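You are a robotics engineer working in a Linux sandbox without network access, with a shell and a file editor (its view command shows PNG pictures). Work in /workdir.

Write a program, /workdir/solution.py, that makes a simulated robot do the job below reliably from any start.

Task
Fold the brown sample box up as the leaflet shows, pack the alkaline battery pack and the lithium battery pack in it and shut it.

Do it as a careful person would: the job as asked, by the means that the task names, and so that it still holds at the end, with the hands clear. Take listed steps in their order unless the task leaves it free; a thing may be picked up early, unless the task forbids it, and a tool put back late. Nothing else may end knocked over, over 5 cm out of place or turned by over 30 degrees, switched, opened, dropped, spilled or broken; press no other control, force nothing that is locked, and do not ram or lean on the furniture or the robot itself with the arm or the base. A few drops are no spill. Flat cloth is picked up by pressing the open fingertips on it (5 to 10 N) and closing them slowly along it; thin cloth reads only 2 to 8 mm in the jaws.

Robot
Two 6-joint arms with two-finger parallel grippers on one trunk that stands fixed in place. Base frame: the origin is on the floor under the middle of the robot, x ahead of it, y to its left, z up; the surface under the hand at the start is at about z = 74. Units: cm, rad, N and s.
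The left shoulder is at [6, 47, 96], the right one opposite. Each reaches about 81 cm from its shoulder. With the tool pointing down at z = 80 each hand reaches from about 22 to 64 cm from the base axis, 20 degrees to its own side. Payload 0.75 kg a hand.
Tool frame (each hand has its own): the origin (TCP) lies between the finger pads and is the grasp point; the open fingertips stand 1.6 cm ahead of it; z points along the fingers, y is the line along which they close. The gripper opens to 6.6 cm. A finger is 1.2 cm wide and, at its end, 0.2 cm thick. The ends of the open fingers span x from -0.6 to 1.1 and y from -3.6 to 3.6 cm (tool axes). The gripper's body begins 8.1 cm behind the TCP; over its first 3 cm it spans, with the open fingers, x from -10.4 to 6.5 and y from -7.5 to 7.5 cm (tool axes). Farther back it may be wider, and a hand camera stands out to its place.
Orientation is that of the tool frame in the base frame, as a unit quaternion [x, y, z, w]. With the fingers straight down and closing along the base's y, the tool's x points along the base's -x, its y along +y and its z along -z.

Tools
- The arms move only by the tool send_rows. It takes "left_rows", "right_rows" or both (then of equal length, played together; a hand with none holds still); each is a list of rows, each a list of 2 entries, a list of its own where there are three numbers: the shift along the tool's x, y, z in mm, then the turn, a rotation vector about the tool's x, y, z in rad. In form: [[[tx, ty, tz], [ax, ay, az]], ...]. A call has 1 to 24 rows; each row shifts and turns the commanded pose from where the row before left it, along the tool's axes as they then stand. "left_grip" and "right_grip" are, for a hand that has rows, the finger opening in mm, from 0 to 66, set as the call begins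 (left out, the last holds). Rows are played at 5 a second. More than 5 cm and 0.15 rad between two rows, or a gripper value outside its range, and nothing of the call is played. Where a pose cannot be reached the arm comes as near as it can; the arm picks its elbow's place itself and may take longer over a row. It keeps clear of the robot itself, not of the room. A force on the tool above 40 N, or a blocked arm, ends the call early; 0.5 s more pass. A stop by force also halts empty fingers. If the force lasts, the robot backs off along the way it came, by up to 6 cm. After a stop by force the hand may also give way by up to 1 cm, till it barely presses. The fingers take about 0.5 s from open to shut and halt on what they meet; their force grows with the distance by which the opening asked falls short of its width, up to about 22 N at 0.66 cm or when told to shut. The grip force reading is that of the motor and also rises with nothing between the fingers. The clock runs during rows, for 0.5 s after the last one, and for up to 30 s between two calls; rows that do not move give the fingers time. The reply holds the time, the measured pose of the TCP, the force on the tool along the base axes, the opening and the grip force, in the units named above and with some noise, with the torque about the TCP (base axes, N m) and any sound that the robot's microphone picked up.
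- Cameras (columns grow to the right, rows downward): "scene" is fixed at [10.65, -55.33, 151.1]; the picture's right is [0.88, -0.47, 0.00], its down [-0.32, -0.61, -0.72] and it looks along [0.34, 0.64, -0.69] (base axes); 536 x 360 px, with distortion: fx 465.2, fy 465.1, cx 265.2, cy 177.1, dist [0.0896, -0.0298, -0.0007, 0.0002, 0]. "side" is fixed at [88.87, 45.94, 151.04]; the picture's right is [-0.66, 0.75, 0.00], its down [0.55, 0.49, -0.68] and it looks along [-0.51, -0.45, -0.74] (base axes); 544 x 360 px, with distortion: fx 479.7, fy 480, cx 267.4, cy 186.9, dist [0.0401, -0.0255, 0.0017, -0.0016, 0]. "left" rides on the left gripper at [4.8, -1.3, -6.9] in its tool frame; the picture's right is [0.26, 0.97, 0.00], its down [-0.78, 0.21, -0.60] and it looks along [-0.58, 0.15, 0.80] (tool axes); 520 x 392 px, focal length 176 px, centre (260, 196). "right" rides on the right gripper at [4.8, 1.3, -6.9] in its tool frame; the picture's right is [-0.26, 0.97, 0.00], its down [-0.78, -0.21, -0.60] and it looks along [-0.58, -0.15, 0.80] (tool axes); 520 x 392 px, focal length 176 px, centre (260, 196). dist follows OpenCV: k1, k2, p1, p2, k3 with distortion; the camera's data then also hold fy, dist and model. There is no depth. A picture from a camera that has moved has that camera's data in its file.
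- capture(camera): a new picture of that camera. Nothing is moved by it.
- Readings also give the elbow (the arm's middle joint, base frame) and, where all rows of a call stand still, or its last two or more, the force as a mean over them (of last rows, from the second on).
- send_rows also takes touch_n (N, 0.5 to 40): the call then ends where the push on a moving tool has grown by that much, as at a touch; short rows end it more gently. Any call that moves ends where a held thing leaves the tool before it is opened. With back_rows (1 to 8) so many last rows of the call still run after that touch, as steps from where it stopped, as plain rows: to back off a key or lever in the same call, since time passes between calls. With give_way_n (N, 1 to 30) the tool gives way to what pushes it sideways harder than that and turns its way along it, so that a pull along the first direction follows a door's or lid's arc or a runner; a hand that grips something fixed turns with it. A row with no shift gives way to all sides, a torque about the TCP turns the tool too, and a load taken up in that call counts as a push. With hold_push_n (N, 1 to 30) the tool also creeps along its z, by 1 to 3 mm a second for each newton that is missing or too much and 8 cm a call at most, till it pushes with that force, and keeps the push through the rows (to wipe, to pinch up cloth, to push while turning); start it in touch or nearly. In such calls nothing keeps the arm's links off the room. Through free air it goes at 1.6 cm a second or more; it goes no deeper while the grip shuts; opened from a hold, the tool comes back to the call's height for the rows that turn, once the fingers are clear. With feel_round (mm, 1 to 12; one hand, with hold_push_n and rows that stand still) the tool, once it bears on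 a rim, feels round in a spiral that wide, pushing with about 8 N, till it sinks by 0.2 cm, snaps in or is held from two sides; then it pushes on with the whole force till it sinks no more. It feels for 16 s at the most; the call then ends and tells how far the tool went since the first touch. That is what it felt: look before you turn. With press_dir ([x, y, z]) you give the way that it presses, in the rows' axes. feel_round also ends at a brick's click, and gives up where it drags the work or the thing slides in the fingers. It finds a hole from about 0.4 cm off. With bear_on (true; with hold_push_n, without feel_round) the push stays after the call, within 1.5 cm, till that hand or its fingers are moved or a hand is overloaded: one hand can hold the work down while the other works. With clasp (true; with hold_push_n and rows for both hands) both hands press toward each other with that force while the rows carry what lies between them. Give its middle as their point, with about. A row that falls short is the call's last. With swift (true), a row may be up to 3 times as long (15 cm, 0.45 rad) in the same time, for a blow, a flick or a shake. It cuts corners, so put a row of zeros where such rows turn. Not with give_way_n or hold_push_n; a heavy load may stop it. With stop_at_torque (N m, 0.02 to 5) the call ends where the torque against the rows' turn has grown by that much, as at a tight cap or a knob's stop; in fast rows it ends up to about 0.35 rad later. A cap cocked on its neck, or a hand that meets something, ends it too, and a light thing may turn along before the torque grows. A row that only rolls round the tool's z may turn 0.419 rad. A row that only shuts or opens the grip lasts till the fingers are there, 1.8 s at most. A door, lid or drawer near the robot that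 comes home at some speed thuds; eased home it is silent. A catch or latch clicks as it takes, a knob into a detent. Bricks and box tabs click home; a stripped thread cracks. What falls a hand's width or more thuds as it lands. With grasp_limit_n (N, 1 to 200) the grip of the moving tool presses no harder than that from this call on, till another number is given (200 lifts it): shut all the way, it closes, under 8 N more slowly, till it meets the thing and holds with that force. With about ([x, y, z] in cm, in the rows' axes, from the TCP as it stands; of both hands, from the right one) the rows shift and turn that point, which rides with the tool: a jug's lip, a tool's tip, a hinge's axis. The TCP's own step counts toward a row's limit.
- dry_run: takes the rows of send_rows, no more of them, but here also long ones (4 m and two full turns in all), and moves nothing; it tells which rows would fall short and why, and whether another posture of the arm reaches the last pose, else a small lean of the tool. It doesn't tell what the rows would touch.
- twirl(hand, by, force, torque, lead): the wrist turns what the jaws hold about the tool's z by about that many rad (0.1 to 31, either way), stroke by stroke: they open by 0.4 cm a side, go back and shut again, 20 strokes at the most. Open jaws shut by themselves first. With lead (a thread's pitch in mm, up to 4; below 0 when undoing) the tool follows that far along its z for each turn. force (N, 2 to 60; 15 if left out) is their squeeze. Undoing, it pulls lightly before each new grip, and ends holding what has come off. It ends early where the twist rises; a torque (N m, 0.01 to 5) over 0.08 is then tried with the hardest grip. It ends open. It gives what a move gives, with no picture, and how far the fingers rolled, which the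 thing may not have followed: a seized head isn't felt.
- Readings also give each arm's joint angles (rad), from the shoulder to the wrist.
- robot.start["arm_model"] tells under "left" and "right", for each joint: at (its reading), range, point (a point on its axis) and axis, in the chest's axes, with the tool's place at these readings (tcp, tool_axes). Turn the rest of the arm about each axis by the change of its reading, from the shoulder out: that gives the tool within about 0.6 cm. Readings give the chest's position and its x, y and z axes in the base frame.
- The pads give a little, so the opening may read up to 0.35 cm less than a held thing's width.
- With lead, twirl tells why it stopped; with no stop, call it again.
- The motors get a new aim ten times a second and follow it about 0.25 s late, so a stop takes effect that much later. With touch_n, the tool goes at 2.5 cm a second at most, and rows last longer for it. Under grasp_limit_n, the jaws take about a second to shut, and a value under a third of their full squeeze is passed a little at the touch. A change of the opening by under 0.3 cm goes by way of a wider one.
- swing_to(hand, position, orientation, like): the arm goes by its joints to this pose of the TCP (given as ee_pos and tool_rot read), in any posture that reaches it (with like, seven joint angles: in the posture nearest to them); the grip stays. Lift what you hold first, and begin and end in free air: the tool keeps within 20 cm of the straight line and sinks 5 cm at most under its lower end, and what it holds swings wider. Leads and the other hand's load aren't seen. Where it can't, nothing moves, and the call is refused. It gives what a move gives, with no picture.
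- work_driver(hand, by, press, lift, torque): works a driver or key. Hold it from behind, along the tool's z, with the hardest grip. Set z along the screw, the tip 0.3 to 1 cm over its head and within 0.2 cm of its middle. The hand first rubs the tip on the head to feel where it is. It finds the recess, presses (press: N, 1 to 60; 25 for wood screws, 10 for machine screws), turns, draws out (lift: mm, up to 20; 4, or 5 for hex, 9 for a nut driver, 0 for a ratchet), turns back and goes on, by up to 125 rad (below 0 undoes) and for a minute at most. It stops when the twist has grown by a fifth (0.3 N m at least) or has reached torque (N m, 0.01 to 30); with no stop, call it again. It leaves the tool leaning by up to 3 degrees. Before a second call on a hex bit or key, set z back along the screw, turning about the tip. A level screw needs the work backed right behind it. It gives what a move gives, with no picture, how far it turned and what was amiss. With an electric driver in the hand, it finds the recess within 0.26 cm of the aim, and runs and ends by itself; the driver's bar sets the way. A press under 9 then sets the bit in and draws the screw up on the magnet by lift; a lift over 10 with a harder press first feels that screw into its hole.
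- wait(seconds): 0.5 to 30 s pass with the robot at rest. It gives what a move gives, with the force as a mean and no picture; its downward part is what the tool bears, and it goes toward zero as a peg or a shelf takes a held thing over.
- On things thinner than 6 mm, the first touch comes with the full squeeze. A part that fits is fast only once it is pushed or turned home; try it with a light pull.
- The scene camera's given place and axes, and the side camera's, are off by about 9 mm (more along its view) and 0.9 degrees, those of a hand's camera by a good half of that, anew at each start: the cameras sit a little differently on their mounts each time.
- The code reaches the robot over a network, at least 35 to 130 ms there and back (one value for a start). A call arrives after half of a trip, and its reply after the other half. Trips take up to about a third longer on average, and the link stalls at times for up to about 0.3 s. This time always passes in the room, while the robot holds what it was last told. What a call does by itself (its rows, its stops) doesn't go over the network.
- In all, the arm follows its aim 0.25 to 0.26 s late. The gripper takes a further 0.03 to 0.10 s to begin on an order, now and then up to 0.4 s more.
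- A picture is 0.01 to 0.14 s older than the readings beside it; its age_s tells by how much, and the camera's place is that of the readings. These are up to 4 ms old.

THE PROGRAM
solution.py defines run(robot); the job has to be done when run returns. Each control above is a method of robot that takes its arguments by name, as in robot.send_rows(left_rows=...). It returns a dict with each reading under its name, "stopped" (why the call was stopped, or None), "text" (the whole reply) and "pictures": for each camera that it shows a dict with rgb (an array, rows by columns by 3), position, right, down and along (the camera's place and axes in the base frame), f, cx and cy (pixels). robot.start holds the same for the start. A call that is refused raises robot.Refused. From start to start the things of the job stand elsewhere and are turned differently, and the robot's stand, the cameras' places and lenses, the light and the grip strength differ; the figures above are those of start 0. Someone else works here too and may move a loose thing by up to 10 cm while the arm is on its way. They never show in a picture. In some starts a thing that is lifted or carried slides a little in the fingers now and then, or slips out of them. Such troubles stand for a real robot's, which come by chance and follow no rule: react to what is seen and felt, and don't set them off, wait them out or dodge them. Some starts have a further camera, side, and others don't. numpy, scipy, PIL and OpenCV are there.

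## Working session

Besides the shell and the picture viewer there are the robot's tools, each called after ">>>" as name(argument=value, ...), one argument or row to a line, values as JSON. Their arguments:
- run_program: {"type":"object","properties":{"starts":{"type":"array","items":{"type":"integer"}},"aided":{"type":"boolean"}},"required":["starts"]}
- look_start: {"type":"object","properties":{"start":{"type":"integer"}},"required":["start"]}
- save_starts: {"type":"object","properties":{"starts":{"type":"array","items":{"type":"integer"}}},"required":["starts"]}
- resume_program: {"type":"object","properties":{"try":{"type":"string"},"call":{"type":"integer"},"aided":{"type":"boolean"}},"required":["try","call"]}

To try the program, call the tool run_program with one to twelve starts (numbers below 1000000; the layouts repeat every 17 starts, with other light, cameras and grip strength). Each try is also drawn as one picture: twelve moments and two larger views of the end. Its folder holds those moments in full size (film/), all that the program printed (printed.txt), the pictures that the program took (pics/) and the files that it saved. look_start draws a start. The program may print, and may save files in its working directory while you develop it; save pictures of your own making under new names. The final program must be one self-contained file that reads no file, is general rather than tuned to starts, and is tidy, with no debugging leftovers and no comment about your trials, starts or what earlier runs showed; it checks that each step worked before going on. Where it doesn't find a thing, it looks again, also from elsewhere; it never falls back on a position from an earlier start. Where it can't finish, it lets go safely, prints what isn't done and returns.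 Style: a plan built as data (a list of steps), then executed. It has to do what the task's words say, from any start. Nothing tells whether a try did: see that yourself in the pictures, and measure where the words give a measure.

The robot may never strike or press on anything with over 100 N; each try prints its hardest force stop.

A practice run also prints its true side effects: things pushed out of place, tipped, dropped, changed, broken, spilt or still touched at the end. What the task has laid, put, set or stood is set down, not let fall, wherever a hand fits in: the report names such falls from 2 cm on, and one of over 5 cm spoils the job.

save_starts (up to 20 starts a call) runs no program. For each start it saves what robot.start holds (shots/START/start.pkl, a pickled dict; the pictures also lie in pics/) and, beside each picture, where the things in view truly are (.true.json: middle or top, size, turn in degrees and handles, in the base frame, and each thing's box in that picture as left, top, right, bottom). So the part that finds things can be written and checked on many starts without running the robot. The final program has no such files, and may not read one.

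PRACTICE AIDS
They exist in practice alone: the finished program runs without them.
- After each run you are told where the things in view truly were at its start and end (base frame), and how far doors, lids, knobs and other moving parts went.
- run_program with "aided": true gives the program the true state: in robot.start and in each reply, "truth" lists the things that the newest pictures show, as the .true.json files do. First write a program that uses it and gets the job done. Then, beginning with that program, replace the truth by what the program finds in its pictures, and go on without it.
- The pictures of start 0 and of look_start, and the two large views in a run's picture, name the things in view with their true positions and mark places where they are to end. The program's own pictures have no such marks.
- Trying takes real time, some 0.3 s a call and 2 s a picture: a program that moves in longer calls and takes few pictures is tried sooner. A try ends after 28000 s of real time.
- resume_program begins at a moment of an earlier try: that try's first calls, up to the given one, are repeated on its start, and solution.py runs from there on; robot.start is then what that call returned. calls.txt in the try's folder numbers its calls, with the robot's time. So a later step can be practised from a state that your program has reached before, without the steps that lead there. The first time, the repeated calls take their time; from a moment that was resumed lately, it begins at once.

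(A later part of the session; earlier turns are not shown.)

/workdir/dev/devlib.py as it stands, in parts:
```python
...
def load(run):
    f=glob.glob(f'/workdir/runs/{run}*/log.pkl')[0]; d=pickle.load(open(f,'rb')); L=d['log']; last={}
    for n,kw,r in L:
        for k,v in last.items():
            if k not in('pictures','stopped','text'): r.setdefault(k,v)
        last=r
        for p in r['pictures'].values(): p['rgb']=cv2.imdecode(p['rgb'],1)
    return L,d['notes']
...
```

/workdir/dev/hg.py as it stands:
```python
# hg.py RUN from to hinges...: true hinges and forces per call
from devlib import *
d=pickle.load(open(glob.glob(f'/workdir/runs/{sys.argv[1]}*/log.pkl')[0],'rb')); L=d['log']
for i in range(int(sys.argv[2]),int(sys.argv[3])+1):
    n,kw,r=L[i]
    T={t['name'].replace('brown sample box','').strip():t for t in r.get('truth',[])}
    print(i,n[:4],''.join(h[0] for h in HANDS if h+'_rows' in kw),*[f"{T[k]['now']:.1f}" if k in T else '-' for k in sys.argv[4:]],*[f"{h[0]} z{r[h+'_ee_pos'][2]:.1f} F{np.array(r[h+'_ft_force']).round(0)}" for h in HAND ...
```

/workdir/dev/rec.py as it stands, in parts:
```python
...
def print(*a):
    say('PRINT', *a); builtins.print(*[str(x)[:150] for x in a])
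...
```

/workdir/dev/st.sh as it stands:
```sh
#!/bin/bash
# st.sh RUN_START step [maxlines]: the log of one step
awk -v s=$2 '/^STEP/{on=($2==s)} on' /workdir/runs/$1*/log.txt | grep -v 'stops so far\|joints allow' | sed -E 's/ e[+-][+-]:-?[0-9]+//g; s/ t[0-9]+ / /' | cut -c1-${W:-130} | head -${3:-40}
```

```bash
cd /workdir/dev; for r in ../runs/053_start* ../runs/054_start*; do n=$(basename $r); echo "== $n"; W=110 ./st.sh $n 2 100 | grep -E '^STEP|^  l -9.4|^  r -9.4|^  l 9.4|^  r 9.4|15.6|check|stop' | sed -E 's/lift the near side off the table//' | head -14; done 2>&1 | cut -c1-105 | head -230
```

```text
== 053_start34
STEP 2  attempt 0 #62 38.6 1.6 -180 | 
  l -9.4 -0.0 0.7 e 0.4 -0.3 0.1 F -28 11 -3 #74 38.4 1.0 -179 | 
  l -2.8 -0.0 15.6 e 2.1 -0.0 -2.1 F -14 12 -1 #75 38.3 1.2 -179 tilt3 | s+:3
   check 0.3 0.1 -0.4 err[] #84 38.4 1.2 -179 | s+:8
STEP 2  attempt 1 #84 38.4 1.2 -179 | s+:8
  l -9.4 0.0 0.7 e 0.3 -0.4 0.2 F -33 12 -3 #97 38.3 1.2 -178 tilt2 | 
  l -2.8 -0.0 15.6 e 1.9 -0.4 -2.8 F -18 14 -4 #98 35.5 1.3 -177 tilt49 | B:15 L:6 s+:48 w+:4 s-:15
   check 0.5 -0.0 -0.6 err[] #107 38.2 1.3 -177 | s+:19
== 053_start35
STEP 2  attempt 0 #66 38.4 2.0 180 | 
  l -9.4 0.0 0.7 e 0.2 -0.2 -0.1 F -20 4 -4 #78 38.4 2.2 -180 | 
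  l -2.8 -0.0 15.6 e 2.0 0.1 -2.0 F -13 12 -1 #79 38.5 2.3 -179 tilt3 | s+:3
   check -0.4 0.2 -0.6 err[] #88 38.5 2.2 -179 | s+:8
STEP 2  attempt 1 #88 38.5 2.2 -179 | s+:8
  l -9.4 -0.0 0.7 e 0.7 -0.1 0.1 F -23 7 -4 #101 38.2 2.0 -179 tilt2 | 
  l -2.8 0.0 15.6 e 1.5 -0.3 -2.0 F -20 12 -1 #102 35.3 2.2 -178 tilt46 | B:14 L:6 s+:46 w+:4 s-:14
   check -0.4 0.1 -0.4 err[] #111 37.8 2.2 -178 | s+:18
== 053_start36
STEP 2  attempt 0 #63 39.0 0.2 180 | 
  l -9.4 -0.0 0.7 e 0.2 -0.6 0.1 F -13 0 -3 #79 39.0 -0.2 -179 | 
  l -2.8 -0.0 15.6 e 2.0 0.0 -2.0 F -14 13 -2 #80 39.1 -0.2 -179 tilt3 | s+:3
   check 0.1 0.2 -0.2 err[] #88 39.0 -0.3 -179 | s+:9
STEP 2  attempt 1 #88 39.0 -0.3 -179 | s+:9
  l -9.4 0.0 0.7 e 0.2 -0.6 0.3 F -19 3 -4 #106 37.8 -0.3 -178 tilt2 | 
  l -2.8 0.0 15.6 e 1.4 -0.4 -1.4 F -18 12 1 #107 34.9 -0.3 -177 tilt50 | F:7 B:16 L:7 s+:50 w+:5 s-:10
   check 0.1 -0.0 0.0 err[] #116 37.6 -0.3 -177 | s+:19
== 053_start37
STEP 2  attempt 0 #57 37.7 2.0 179 | 
  l -9.4 0.0 0.7 e 0.3 -0.3 0.1 F -23 8 -2 #69 37.5 1.5 179 | 
  l -2.8 -0.0 15.6 e 0.0 -0.5 -0.2 F -20 7 5 #70 34.8 1.7 -180 tilt46 | B:14 L:6 s+:45 w+:4 s-:6
   check 0.4 -0.1 -0.5 err[] #79 37.3 1.7 -180 | s+:15
== 053_start38
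STEP 2  attempt 0 #77 38.2 1.5 180 | 
  l -9.4 0.0 0.7 e 0.2 -0.5 0.1 F -24 7 -4 #89 38.1 1.7 -180 | 
  l -2.8 -0.0 15.6 e 0.4 -0.5 0.5 F -20 9 7 #90 35.4 1.7 -179 tilt48 | F:3 B:15 L:6 s+:48 w+:5 s-:7
   check -0.3 0.6 0.2 err[] #98 38.1 1.7 -179 | s+:18
== 053_start39
STEP 2  attempt 0 #55 36.5 -3.1 1 | 
  r 9.4 0.0 0.7 e -0.5 -0.1 0.1 F 23 8 -4 #67 36.1 -2.6 1 | 
  r 2.8 -0.0 15.6 e -2.1 -0.2 -1.7 F 12 9 -2 #68 36.1 -2.8 0 tilt3 | s-:4
   check 0.1 -0.1 -0.3 err[] #77 36.1 -2.7 0 | s-:9
STEP 2  attempt 1 #77 36.1 -2.7 0 | s-:9
  r 9.4 -0.0 0.7 e -0.3 -0.3 0.2 F 29 9 -4 #95 36.3 -2.9 0 tilt2 | 
  r 2.8 -0.0 15.6 e -1.6 -0.5 -1.2 F 16 9 2 #96 33.4 -3.0 -1 tilt51 | F:3 B:17 L:6 s+:10 s-:51 w-:4
   check 0.2 -0.1 -0.5 err[s+:12 w-:-8] #105 36.4 -2.8 -1 | B:3 s-:20
== 053_start40
STEP 2  attempt 0 #52 38.0 2.2 -178 | 
  l -9.4 -0.0 0.7 e 0.2 -0.4 0.2 F -27 10 -2 #64 37.9 1.8 -177 | 
  l -2.8 0.0 15.6 e -0.0 -0.5 -0.1 F -19 8 5 #65 35.2 1.8 -177 tilt45 | F:3 B:14 L:6 s+:45 w+:4 s-:6
   check 0.5 -0.5 -0.7 err[] #74 37.6 2.1 -176 | s+:15
== 053_start43
STEP 2  attempt 0 #66 38.4 2.1 179 | 
  l -9.4 -0.0 0.7 e 0.3 -0.3 0.1 F -20 6 -3 #78 38.4 1.5 179 | 
  l -2.8 -0.0 15.6 e 2.1 0.0 -1.8 F -14 13 -1 #79 38.3 1.5 180 tilt3 | s+:3
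   check -0.1 -0.4 -0.5 err[] #88 38.3 1.6 -180 | s+:9
STEP 2  attempt 1 #88 38.3 1.6 -180 | s+:9
  l -9.4 0.0 0.7 e 0.2 -0.4 0.1 F -24 7 -4 #101 38.4 1.4 -179 tilt2 | 
  l -2.8 -0.0 15.6 e 1.3 -0.3 -1.5 F -19 12 1 #102 35.5 1.5 -178 tilt49 | F:3 B:16 L:6 s+:49 w+:5 s-:10
   check -0.1 -0.3 -0.7 err[s+:-4 w+:-6] #111 38.2 1.6 -178 | s+:19
== 053_start46
STEP 2  attempt 0 #77 38.6 2.1 -180 | 
  l -9.4 -0.0 0.7 e 0.4 -0.5 0.1 F -28 11 -5 #89 38.4 2.4 -179 | 
  l -2.8 -0.0 15.6 e 2.4 0.2 -1.2 F -12 11 -1 #90 38.4 2.3 -179 tilt4 | s+:4
   check -0.8 -0.4 0.1 err[] #98 38.4 2.3 -179 | s+:8
STEP 2  attempt 1 #98 38.4 2.3 -179 | s+:8
  l -9.4 0.0 0.7 e 0.5 -0.4 0.6 F -20 1 -4 #111 38.4 2.5 -178 tilt3 | s+:3
  l -2.8 0.0 15.6 e 2.4 -0.2 -1.7 F -16 14 -1 #112 35.3 2.5 -177 tilt52 | F:3 B:18 s+:52 w+:5 s-:9
   check -0.8 -0.5 0.1 err[w+:-6 w-:4] #120 38.4 2.5 -177 | B:4 s+:21
== 053_start47
STEP 2  attempt 0 #61 39.0 0.7 -180 | 
  l -9.4 -0.0 0.7 e 0.3 -0.3 0.1 F -29 13 -5 #77 38.7 0.2 -179 | 
  l -2.8 -0.0 15.6 e 0.3 -0.3 0.1 F -21 12 7 #78 36.0 0.3 -178 tilt47 | F:3 B:15 L:6 s+:47 w+:4 s-:7
   check -0.2 0.2 -0.3 err[] #87 38.5 0.3 -178 | s+:16
== 053_start48
STEP 2  attempt 0 #74 38.6 1.4 -179 | 
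  l -9.4 -0.0 0.7 e 0.2 -0.2 0.2 F -27 11 -3 #86 38.5 1.1 -178 | 
  l -2.8 -0.0 15.6 e 2.1 0.3 -1.8 F -12 11 -2 #87 38.4 1.2 -178 tilt3 | s+:3
   check 0.2 0.0 0.0 err[] #96 38.4 1.1 -178 | s+:8
STEP 2  attempt 1 #96 38.4 1.1 -178 | s+:8
  l -9.4 0.0 0.7 e 0.5 -0.0 0.4 F -19 4 -3 #109 38.1 0.6 -177 tilt2 | 
  l -2.8 -0.0 15.6 e 1.5 -0.1 -1.8 F -17 14 -1 #110 35.2 0.6 -177 tilt47 | F:3 B:13 L:4 s+:46 w+:3 s-:15
   check 0.3 -0.0 0.3 err[w+:-6 w-:4] #119 37.8 0.8 -177 | s+:18 s-:4
== 053_start50
STEP 2  attempt 0 #65 36.9 1.8 -179 | 
  l -9.4 0.0 0.7 e 0.3 -0.3 0.3 F -14 1 -2 #77 36.7 1.9 -178 | 
  l -2.8 0.0 15.6 e 2.1 -0.0 -1.9 F -11 11 -2 #78 36.8 2.0 -178 tilt3 | s+:3
   check -0.2 -0.7 -1.0 err[] #87 36.8 1.9 -178 | s+:8
STEP 2  attempt 1 #87 36.8 1.9 -178 | s+:8
  l -9.4 0.0 0.7 e 0.5 -0.2 0.2 F -30 12 -4 #100 36.9 2.1 -178 tilt2 | 
  l -2.8 -0.0 15.6 e 1.6 -0.3 -1.4 F -15 9 1 #101 33.9 2.1 -177 tilt50 | F:3 B:16 s+:50 w+:4 s-:7
   check -0.2 -0.9 -1.6 err[w+:-5] #110 36.8 2.2 -176 | s+:19
== 054_start51
STEP 2  attempt 0 #78 37.7 1.2 180 | 
  l -9.4 0.0 0.7 e 0.2 -0.3 0.2 F -28 8 -2 #90 37.5 0.9 -180 | 
  !! 91 stopped in row 16 (right hand): the force on the tool passed its limit at 42 N (the readings are 
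PRINT : a move was stopped: stopped in row 16 (right hand): the force on the t
   check 0.7 0.6 0.3 err[] #102 35.7 1.2 -179 | 
STEP 2  attempt 1 #102 35.7 1.2 -179 | 
  l -9.4 -0.0 0.7 e 0.3 -0.2 0.1 F -24 5 -3 #117 36.9 1.1 -178 | 
  l -2.8 -0.0 15.6 e 2.3 -0.7 -3.7 F -19 13 -9 #118 33.8 1.3 -175 tilt45 | s-:26
   check 0.5 0.6 -0.2 err[s-:-9] #127 36.3 1.3 -177 | s-:11
STEP 2  attempt 2 #127 36.3 1.3 -177 | s-:11
  l -9.4 0.0 0.7 e 0.2 -0.2 0.2 F -24 8 -4 #141 36.9 1.1 -176 | s-:11
  l -2.8 0.0 15.6 e 1.8 -0.5 -3.1 F -16 11 -10 #142 34.1 1.3 -173 tilt44 | s-:28
   check 0.4 0.4 -0.4 err[s-:-5] #151 36.6 0.9 -177 | s+:-3 s-:12
STEP 2  attempt 3 #151 36.6 0.9 -177 | s+:-3 s-:12
== 054_start52
STEP 2  attempt 0 #58 38.1 1.7 178 | 
  l -9.4 -0.0 0.7 e 0.4 -0.5 0.2 F -27 9 -5 #70 37.8 1.4 179 | 
  l -2.8 0.0 15.6 e 0.4 -0.6 -0.0 F -19 7 7 #71 35.1 1.6 179 tilt47 | F:4 B:15 L:6 s+:47 w+:4 s-:8
   check -0.1 0.1 -0.1 err[] #80 37.7 1.6 179 | s+:16
== 054_start53
STEP 2  attempt 0 #98 38.3 0.9 180 | 
  l -9.4 0.0 0.7 e 0.5 -0.1 0.3 F -17 1 -3 #114 38.3 0.9 180 | 
  l -2.8 0.0 15.6 e 2.4 0.1 -2.4 F -14 13 -1 #115 37.5 0.6 -179 | s+:6
   check 0.5 0.0 -0.1 err[w+:-5] #124 37.4 0.8 -179 | s+:6
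STEP 2  attempt 1 #124 37.4 0.8 -179 | s+:6
  l -9.4 0.0 0.7 e 0.5 -0.2 0.4 F -26 8 -0 #137 37.5 0.1 -178 tilt2 | 
  l -2.8 0.0 15.6 e 2.2 -0.3 -3.1 F -17 14 -5 #138 34.6 0.4 -176 tilt47 | F:3 B:15 L:7 s+:47 w+:4 s-:13
   check 0.3 0.1 -0.2 err[s+:-12] #147 37.1 0.5 -176 | s+:18
STEP 2  attempt 2 #147 37.1 0.5 -176 | s+:18
  l -9.4 -0.0 0.7 e 0.6 -0.1 0.3 F -24 10 -1 #165 36.9 0.3 -176 tilt2 | 
  l -2.8 -0.0 15.6 e 2.1 -0.5 -2.4 F -16 14 -2 #166 34.0 0.3 -174 tilt49 | B:15 L:6 s+:48 w+:4 s-:10
   check 0.4 -0.0 0.1 err[] #175 36.7 0.5 -174 | s+:19
== 054_start56
STEP 2  attempt 0 #52 37.1 -2.6 2 | 
  r 9.4 0.0 0.7 e -0.2 -0.7 0.2 F 34 9 -4 #64 36.9 -2.9 1 | 
  r 2.8 0.0 15.6 e -2.7 -0.1 -2.1 F 12 10 -1 #65 36.9 -2.8 0 tilt3 | s-:3
   check -0.0 -0.3 0.1 err[s-:-4] #74 36.8 -2.6 0 | s-:8
STEP 2  attempt 1 #74 36.8 -2.6 0 | s-:8
  r 9.4 -0.0 0.7 e -0.4 -0.5 0.3 F 25 4 -4 #83 36.6 -2.8 -1 tilt2 | 
  r 2.8 0.0 15.6 e -1.8 -0.4 -1.2 F 17 10 4 #84 33.6 -2.8 -1 tilt51 | F:3 B:18 L:6 s+:7 s-:51 w-:5
   check -0.0 -0.1 -0.0 err[] #93 36.6 -2.6 -1 | B:3 s-:20
== 054_start57
STEP 2  attempt 0 #53 37.9 2.3 -178 | 
  l -9.4 0.0 0.7 e 0.2 -0.5 0.2 F -30 10 -3 #65 37.5 2.3 -177 | 
  l -2.8 0.0 15.6 e 0.2 -0.6 0.3 F -20 8 8 #66 34.7 2.3 -176 tilt47 | F:3 B:14 L:6 s+:47 w+:4 s-:8
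   check 0.3 -0.4 -0.8 err[] #75 37.3 2.5 -176 | s+:16
== 054_start58
STEP 2  attempt 0 #84 37.4 2.9 178 | 
  l -9.4 0.0 0.7 e 0.5 -0.3 0.0 F -24 6 -2 #96 37.2 2.4 179 | 
  l -2.8 0.0 15.6 e 2.2 -0.1 -2.5 F -12 10 -3 #97 37.1 2.6 179 tilt3 | s+:4
   check -0.1 -0.3 -0.3 err[] #106 36.8 2.6 179 | s+:8
STEP 2  attempt 1 #106 36.8 2.6 179 | s+:8
  l -9.4 -0.0 0.7 e 0.6 -0.4 0.1 F -23 5 -2 #120 37.5 2.5 -180 tilt2 | 
  l -2.8 -0.0 15.6 e 2.0 -0.4 -3.0 F -18 10 -3 #121 34.6 2.6 -178 tilt47 | B:14 L:7 s+:47 w+:4 s-:15
   check -0.1 -0.3 -1.2 err[] #130 37.2 2.6 -178 | s+:18
== 054_start59
STEP 2  attempt 0 #77 37.9 1.4 -179 | 
  l -9.4 -0.0 0.7 e 0.9 -0.2 0.1 F -23 7 1 #89 36.9 1.2 -178 | 
  l -2.8 -0.0 15.6 e 2.8 -0.1 -2.5 F -12 12 -2 #90 34.0 0.4 -178 | 
   check 0.2 0.7 0.6 err[] #99 33.2 0.3 -178 | 
STEP 2  attempt 1 #99 33.2 0.3 -178 | 
  l -9.4 -0.0 0.7 e 0.8 -0.1 0.2 F -24 9 -4 #113 36.4 -0.1 -177 | 
  l -2.8 -0.0 15.6 e 3.0 -0.2 -2.5 F -12 14 -3 #114 33.4 -0.7 -177 | 
   check 0.1 0.6 -0.3 err[] #123 32.7 -0.8 -176 | 
STEP 2  attempt 2 #123 32.7 -0.8 -176 | 
  l -9.4 -0.0 0.7 e 0.1 -0.3 0.1 F -32 14 -4 #137 37.2 -0.6 -179 | 
  l -2.8 -0.0 15.6 e 1.2 -0.3 -1.6 F -18 14 -1 #138 33.8 -0.5 -177 tilt46 | B:13 L:6 s+:45 w+:4 s-:12
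   check 0.2 0.6 -0.4 err[] #147 36.4 -0.5 -177 | s+:17
== 054_start61
STEP 2  attempt 0 #68 37.8 2.6 179 | 
  l -9.4 0.0 0.7 e 0.5 -0.3 0.2 F -21 3 -3 #80 37.7 2.6 -180 | 
  l -2.8 -0.0 15.6 e 2.5 0.2 -2.3 F -13 10 -2 #81 37.8 2.6 -180 tilt3 | s+:3
   check 0.6 -0.2 -0.5 err[] #90 37.8 2.4 -180 | s+:6
STEP 2  attempt 1 #90 37.8 2.4 -180 | s+:6
  l -9.4 0.0 0.7 e 1.1 -0.0 0.2 F -20 5 -3 #99 37.0 2.6 180 tilt2 | s+:6
  l -2.8 0.0 15.6 e 1.9 -0.2 -2.3 F -19 12 -2 #100 34.0 2.7 -179 tilt44 | s+:14 s-:18
   check 0.6 -0.2 -1.2 err[] #108 36.5 2.7 -179 | s+:6 s-:8
STEP 2  attempt 2 #108 36.5 2.7 -179 | s+:6 s-:8
  l -9.4 0.0 0.7 e 0.3 -0.2 0.2 F -22 8 -2 #122 37.0 2.3 -178 tilt1 | s-:8
  l -2.8 0.0 15.6 e 1.8 -0.6 -3.0 F -17 13 -8 #123 34.0 2.6 -176 tilt44 | s+:-6 s-:27
   check 0.6 -0.3 -0.6 err[] #132 36.5 2.5 -178 | s+:-3 s-:11
STEP 2  attempt 3 #132 36.5 2.5 -178 | s+:-3 s-:11
  l -9.4 -0.0 0.7 e 0.3 -0.3 0.4 F -30 9 -2 #146 37.2 2.9 -177 | s-:14
== 054_start62
STEP 2  attempt 0 #61 38.3 2.7 178 | 
  l -9.4 -0.0 0.7 e 0.6 -0.3 0.2 F -29 10 -3 #73 38.0 2.4 179 | 
  l -2.8 -0.0 15.6 e 2.6 0.2 -2.2 F -12 10 -1 #74 37.9 2.5 179 tilt3 | s+:4
   check 0.4 -0.5 -0.6 err[] #83 37.8 2.5 179 | s+:8
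STEP 2  attempt 1 #83 37.8 2.5 179 | s+:8
  l -9.4 0.0 0.7 e 0.8 -0.3 0.2 F -25 7 -2 #92 37.2 2.1 -180 tilt2 | s+:3
  l -2.8 0.0 15.6 e 2.4 -0.3 -2.8 F -19 14 -6 #93 34.5 2.3 -179 tilt46 | F:3 B:14 L:6 s+:46 w+:4 s-:24
   check 0.5 -0.5 -1.6 err[s-:-9] #102 37.1 2.4 -178 | s+:18 s-:10
== 054_start65
STEP 2  attempt 0 #103 38.2 1.8 -178 | 
  l -9.4 -0.0 0.7 e 0.4 -0.4 0.2 F -29 9 -2 #115 38.0 1.8 -176 | 
  l -2.8 -0.0 15.6 e 2.9 0.0 -2.3 F -12 10 -2 #116 38.0 1.9 -176 tilt3 | s+:3
   check 0.3 0.2 -0.0 err[] #125 38.1 1.8 -176 | s+:8
STEP 2  attempt 1 #125 38.1 1.8 -176 | s+:8
  l -9.4 -0.0 0.7 e 0.1 -0.3 0.3 F -27 8 -3 #139 37.7 1.4 -177 tilt2 | 
  l -2.8 -0.0 15.6 e 1.7 -0.6 -2.0 F -17 11 -2 #140 34.7 1.3 -176 tilt47 | B:8 s+:30 s-:19
   check 0.3 0.2 0.5 err[s-:-5] #149 37.3 1.2 -177 | s+:8 s-:8
STEP 2  attempt 2 #149 37.3 1.2 -177 | s+:8 s-:8
  l -9.4 -0.0 0.7 e 0.5 -0.2 0.2 F -26 9 -3 #163 36.5 0.6 -177 tilt1 | s+:-7 s-:8
  l -2.8 -0.0 15.6 e 2.1 -0.4 -2.8 F -15 13 -7 #164 33.2 0.6 -175 tilt45 | s-:21
   check 0.3 0.1 -0.2 err[F:6] #173 35.5 0.9 -175 | s-:9
STEP 2  attempt 3 #173 35.5 0.9 -175 | s-:9
  l -9.4 0.0 0.7 e 0.2 -0.4 0.3 F -22 2 -2 #187 37.1 1.2 -178 | s-:9
== 054_start66
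STEP 2  attempt 0 #67 38.6 1.7 177 | 
  l -9.4 0.0 0.7 e 0.6 -0.4 0.0 F -9 -5 -1 #79 38.0 1.1 179 | 
  l -2.8 0.0 15.6 e 2.5 0.1 -2.4 F -13 11 -1 #80 38.0 1.4 179 tilt2 | s+:4
   check -0.5 0.0 -0.6 err[] #89 37.9 1.3 180 | s+:7
STEP 2  attempt 1 #89 37.9 1.3 180 | s+:7
  l -9.4 0.0 0.7 e 1.7 0.4 0.2 F -11 1 -1 #103 36.5 0.9 -180 | s+:7
  l -2.8 0.0 15.6 e 2.9 0.0 -2.6 F -12 11 -3 #105 36.0 1.2 -179 | s+:8
   check -0.5 -0.0 -0.5 err[] #114 35.8 1.1 -179 | s+:8
STEP 2  attempt 2 #114 35.8 1.1 -179 | s+:8
  l -9.4 0.0 0.7 e -0.0 -0.4 0.1 F -30 11 -4 #128 38.3 1.3 -179 tilt2 | 
  l -2.8 0.0 15.6 e 1.6 -0.4 -2.5 F -16 11 -4 #129 35.3 1.5 -178 tilt50 | B:17 L:7 s+:50 w+:4 s-:10
   check -0.4 -0.1 -0.3 err[] #138 38.4 1.4 -179 | B:3 s+:20
== 054_start67
STEP 2  attempt 0 #65 36.9 2.1 -180 | 
  l -9.4 -0.0 0.7 e 0.2 -0.4 0.2 F -23 5 -2 #77 36.3 2.0 -179 | 
  l -2.8 -0.0 15.6 e 2.5 -0.1 -2.2 F -10 10 -3 #78 36.2 2.1 -178 tilt1 | s+:5
   check 0.0 -0.5 -1.0 err[] #87 36.2 2.2 -178 | s+:7
STEP 2  attempt 1 #87 36.2 2.2 -178 | s+:7
  l -9.4 0.0 0.7 e 0.7 -0.5 0.2 F -27 6 -2 #101 35.9 2.0 -177 tilt2 | 
  l -2.8 -0.0 15.6 e 1.9 -0.5 -1.8 F -17 12 -1 #102 33.0 1.9 -176 tilt46 | F:4 B:14 L:6 s+:46 w+:4 s-:18
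   check 0.0 -0.6 -1.3 err[] #111 35.6 2.0 -176 | s+:18 s-:8
```

```bash
cd /workdir/dev; for r in ../runs/053_start* ../runs/054_start*; do n=$(basename $r); echo -n "${n:9}: "; W=110 ./st.sh $n 3 100 | grep -E '^STEP|15.6|check|stop' | sed -E 's/lift the far side off the table//; s/.*15.6 (e [^F]*).*#[0-9]+ [^|t]*(tilt[0-9]+)? *\|/\1\2/; s/check.*\|/ck/; s/STEP 3  (attempt .).*/\1/; s/ (F|B|L|w\+|w-):-?[0-9]+//g' | tr '\n' ';' | tr -s ' '; echo; done 2>&1 | cut -c1-230; diff <(sed -n '/def loosen/,/def stand_up/p' old/v4/h_steps.py) <(sed -n '/def loosen/,/def stand_up/p' h_steps.py)
```

```text
34: attempt 0; ck s+:25 s-:18;
35: attempt 0; ck s+:23 s-:17;
36: attempt 0; ck s+:25 s-:17;
37: attempt 0; ck s+:20 s-:16;
38: attempt 0; ck s+:24 s-:16;
39: 
40: attempt 0; ck s+:20 s-:16;
43: attempt 0; ck s+:25 s-:16;
46: attempt 0; ck s+:27 s-:17;
47: attempt 0; ck s+:23 s-:17;
48: attempt 0; ck s+:23 s-:17;
50: attempt 0; ck s+:26 s-:17;
51: 
52: attempt 0; ck s+:24 s-:17;
53: attempt 0; ck s+:24 s-:17;
56: attempt 0; ck s+:16 s-:26;
57: attempt 0; ck s+:16;attempt 1; ck s+:24 s-:16;
58: attempt 0; ck s+:23 s-:16;
59: attempt 0; ck s+:23 s-:17;
61: 
62: attempt 0; ck s+:23 s-:18;
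65: 
66: attempt 0; ck s+:26 s-:16;
67: attempt 0; ck s+:24 s-:18;
4a5
>         stance = Stance(-EY, -28, 7 * lever.out, 5.0 if s == NEAR else 6.6, lever.out)
8a10
>         self.approach(self.bow, stance, lever, 0)
10c12
<         self.stroke(self.bow, Stance(-EY, -28, 7 * lever.out, 5.0 if s == NEAR else 6.6, lever.out), lever, 0, 48, [(0, self.varied(10, 13, 8, 13))], 3)
---
>         self.stroke(self.bow, stance, lever, 0, 48, [(0, self.varied(11.5, 13, 10, 13) + 1.5 * s)], 3)
```

```bash
cd /workdir/dev; python3 hg.py 054_start59 84 92 "side +" "side -" 2>&1 | head; python3 - <<'E'
from devlib import *
d=pickle.load(open(glob.glob('/workdir/runs/054_start59*/log.pkl')[0],'rb')); L=d['log']
print([t['name'] for t in L[89][2]['truth']])
for run,a,b in (('054_start59',86,91),('054_start59',134,139),('054_start61',96,101),('053_start35',98,103),('054_start51',87,92)):
    d=pickle.load(open(glob.glob(f'/workdir/runs/{run}*/log.pkl')[0],'rb')); L=d['log']; print(run)
    for i in range(a,b):
        n,kw,r=L[i]
        if 'right_ee_pos' in r: print(i,n,len(kw.get('left_rows',[])),len(kw.get('right_rows',[])),np.round(r['right_ee_pos'],2),np.round(r['right_ft_force'],0),np.round(r['left_ee_pos'],2),np.round(r['left_ft_force'],0))
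E
```

```text
84 send r - - l z81.3 F[-3.  4.  4.] r z83.6 F[-0. -0.  4.]
85 send r - - l z81.3 F[-5.  4.  2.] r z79.9 F[-4. -8.  3.]
86 capt  - -
87 send r - - l z81.2 F[-4.  4.  3.] r z75.2 F[ 4.  6. 19.]
88 send l - - l z76.6 F[-13.  12.  11.] r z75.2 F[ 4.  5. 18.]
89 send lr - - l z76.7 F[23. -6.  1.] r z75.2 F[-3.  4.  7.]
90 send lr - - l z89.0 F[ 13. -12.  -2.] r z75.2 F[0. 1. 5.]
91 wait  - - l z89.0 F[ 10. -10.  -3.] r z75.2 F[-0.  1.  5.]
92 send lr - - l z84.7 F[-2.  1. -6.] r z75.2 F[ 2. -2.  8.]
['brown sample box', 'alkaline battery pack', 'brown sample box inside', 'lithium battery pack', 'brown sample box left side', 'brown sample box right side', 'brown sample box left front ear', 'brown sample box right back ear', 'brown sample box right front ear', 'brown sample box left back ear', 'brown sample box back wall', 'brown sample box front wall', 'brown sample box wall top', 'brown sample box inner wall', 'brown sample box right lid wing', 'brown sample box lid']
054_start59
87 send_rows 0 9 [28.15  0.49 75.16] [ 4.  6. 19.] [49.03  2.39 81.21] [-4.  4.  3.]
88 send_rows 4 0 [28.16  0.49 75.15] [ 4.  5. 18.] [48.21  2.65 76.56] [-13.  12.  11.]
89 send_rows 6 6 [28.72  0.1  75.19] [-3.  4.  7.] [46.64  2.64 76.65] [23. -6.  1.]
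90 send_rows 22 22 [29.17 -0.02 75.18] [0. 1. 5.] [37.99  2.29 88.99] [ 13. -12.  -2.]
054_start59
135 send_rows 0 9 [27.48 -1.99 75.19] [-4. -3. 20.] [48.62 -0.43 81.16] [-11.  10.   3.]
136 send_rows 5 0 [27.5  -2.   75.18] [-3. -3. 19.] [47.94  0.09 76.54] [11. -6. 11.]
137 send_rows 5 5 [27.42 -1.88 75.21] [-12.  -9.  25.] [46.89  0.35 76.61] [ 33. -13.  -4.]
138 send_rows 20 20 [27.43 -1.78 75.32] [-5.  2.  9.] [38.98  0.12 89.81] [ 19. -14.  -1.]
054_start61
97 send_rows 0 9 [28.72  1.09 75.19] [ 2.  7. 17.] [48.31  2.91 80.25] [-10.   9.   2.]
98 send_rows 4 0 [28.74  1.08 75.18] [ 3.  4. 18.] [48.    2.98 75.88] [-16.  15.  13.]
99 send_rows 6 6 [28.8   1.08 75.24] [-4.  6. 13.] [46.15  3.04 76.03] [20. -5. -3.]
100 send_rows 22 22 [28.    1.19 75.2 ] [-12.  -0.  23.] [38.79  3.4  88.43] [ 19. -13.  -2.]
053_start35
100 send_rows 4 0 [29.2   1.39 75.55] [ 3.  8. 17.] [49.13  2.8  76.29] [-15.  13.  11.]
101 send_rows 6 6 [29.36  1.24 75.63] [-6.  4. 12.] [47.72  2.91 76.42] [23. -7. -4.]
102 send_rows 21 21 [29.48  1.18 75.64] [-8.  1. 11.] [40.14  2.98 89.15] [ 20. -12.  -1.]
054_start51
88 send_rows 0 9 [27.4   1.39 75.47] [-1.  3. 20.] [48.82  2.67 80.94] [-7.  5.  3.]
89 send_rows 4 0 [27.42  1.39 75.47] [-0.  1. 18.] [48.59  3.11 76.6 ] [-18.  14.  12.]
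90 send_rows 6 6 [27.44  0.88 75.47] [-4.  7. 11.] [47.4   3.33 76.7 ] [28. -8. -2.]
91 send_rows 20 20 [27.2   1.07 75.68] [0. 2. 2.] [44.69  3.63 86.81] [-13.   9.   0.]
```

```bash
cd /workdir/dev; W=150 ./st.sh 054_start67 25 60; W=150 ./st.sh 054_start67 26 40; tail -3 ../runs/054_start67*/log.txt | cut -c1-200; tail -5 ../runs/054_start67*/calls.txt | cut -c1-150
```

```text
STEP 25 shut the lid and tuck its flap in attempt 0 #565 38.0 1.2 -178 | F:89 T:92 I:87 B:26 P:70 s+:90 w+:88 s-:89 w-:88
   look -0.2 -0.8 -0.8 err[T:-10 I:8 P:-8] #568 38.0 1.2 -178 | F:89 T:92 I:87 B:26 P:70 s+:90 w+:88 s-:89 w-:88
  l 0.0 -7.2 4.4 e -0.0 -0.1 -0.0 F -6 3 23 #569 38.0 1.2 -178 | F:89 T:92 I:87 B:26 P:70 s+:90 w+:88 s-:89 w-:88
  r 0.0 0.9 13.3 e 0.0 0.3 -0.3 F 8 8 4 #574 38.0 1.2 -178 | F:89 T:92 I:87 B:91 L:36 P:70 s+:90 w+:88 s-:89 w-:88
  r 0.0 -0.2 12.2 e 0.1 0.2 -0.4 F 7 9 5 #575 38.0 1.2 -178 | F:89 T:92 I:87 B:91 L:45 P:70 s+:90 w+:88 s-:89 w-:88
  r 0.0 -1.2 11.1 e 0.2 0.2 -0.5 F 7 9 4 #576 38.0 1.2 -178 | F:90 T:92 I:87 B:91 L:54 P:70 s+:90 w+:88 s-:89 w-:88
  r 0.0 -2.0 9.8 e 0.2 0.2 -0.6 F 7 9 5 #577 38.0 1.2 -178 | F:90 T:92 I:87 B:91 L:63 P:70 s+:90 w+:88 s-:89 w-:88
  r 0.0 -2.7 8.4 e 0.0 0.3 -0.2 F 10 13 10 #578 38.0 1.2 -178 | F:89 T:92 I:87 B:91 L:69 P:70 s+:90 w+:88 s-:89 w-:88
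   look -0.1 -0.8 -0.8 err[T:-10 I:8 P:-6] #582 38.0 1.2 -178 | F:89 T:92 I:87 B:91 L:72 P:69 s+:90 w+:88 s-:89 w-:88
  l 0.0 -4.9 4.8 e -0.0 -0.1 -0.2 F -2 -3 5 #586 38.0 1.3 -178 | F:89 T:92 I:87 B:91 L:84 P:107 s+:90 w+:88 s-:89 w-:88
  l -0.0 -6.8 5.6 e 0.1 -0.1 -0.4 F 7 -10 1 #587 37.9 1.5 -178 | F:89 T:92 I:87 B:91 L:84 P:94 s+:90 w+:88 s-:89 w-:88
  l -0.0 -7.9 5.1 e 0.2 0.0 -0.3 F -8 10 -4 #588 37.9 1.5 -178 | F:89 T:92 I:87 B:91 L:85 P:94 s+:90 w+:88 s-:89 w-:88
  r 0.0 10.9 3.3 e -0.1 -0.1 -0.3 F -7 -5 -7 #592 37.9 1.6 -178 | F:89 T:92 I:87 B:85 L:91 P:86 s+:90 w+:88 s-:89 w-:88
   check -0.0 -0.8 -0.7 err[T:-14 I:11] #600 37.9 1.6 -178 | F:89 T:92 I:87 B:85 L:91 P:86 s+:90 w+:88 s-:89 w-:88
STEP 26 press the lid home attempt 0 #600 37.9 1.6 -178 | F:89 T:92 I:87 B:85 L:91 P:86 s+:90 w+:88 s-:89 w-:88
   look -0.0 -0.7 -0.7 err[T:-14 I:10] #605 37.9 1.6 -178 | F:89 T:92 I:87 B:85 L:91 P:86 s+:90 w+:88 s-:89 w-:88
  r -0.0 10.9 3.3 e 0.1 -0.0 -0.2 F -8 -7 -8 #609 38.0 2.4 -177 | F:89 T:92 I:87 B:77 L:68 P:75 s+:90 w+:88 s-:89 w-:88
   check -0.1 -0.7 -0.3 err[T:-15 I:11 B:40 L:34 P:15] #617 38.1 2.0 -178 | F:89 T:92 I:87 B:52 L:56 P:72 s+:90 w+:88 s-:89 w-:88
PRINT DONE #617 38.1 2.0 -178 | F:89 T:92 I:87 B:52 L:56 P:72 s+:90 w+:88 s-:89 w-:88
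  r -0.0 10.9 3.3 e 0.1 -0.0 -0.2 F -8 -7 -8 #609 t1242 38.0 2.4 -177 | F:89 T:92 I:87 B:77 L:68 P:75 s+:90 w+:88 e++:88 e+-:90 s-:89 w-:88 e-+:88 e--:89
   check -0.1 -0.7 -0.3 err[T:-15 I:11 B:40 L:34 P:15 e+-:-5 e--:-7] #617 t1254 38.1 2.0 -178 | F:89 T:92 I:87 B:52 L:56 P:72 s+:90 w+:88 e++:88 e+-:90 s-:89 w-:88 e-+:88 e--:89
PRINT DONE #617 t1254 38.1 2.0 -178 | F:89 T:92 I:87 B:52 L:56 P:72 s+:90 w+:88 e++:88 e+-:90 s-:89 w-:88 e-+:88 e--:89
617 1254.0 s capture
618 1259.3 s capture
619 1259.7 s capture
620 1259.9 s capture
621 1260.2 s capture
```

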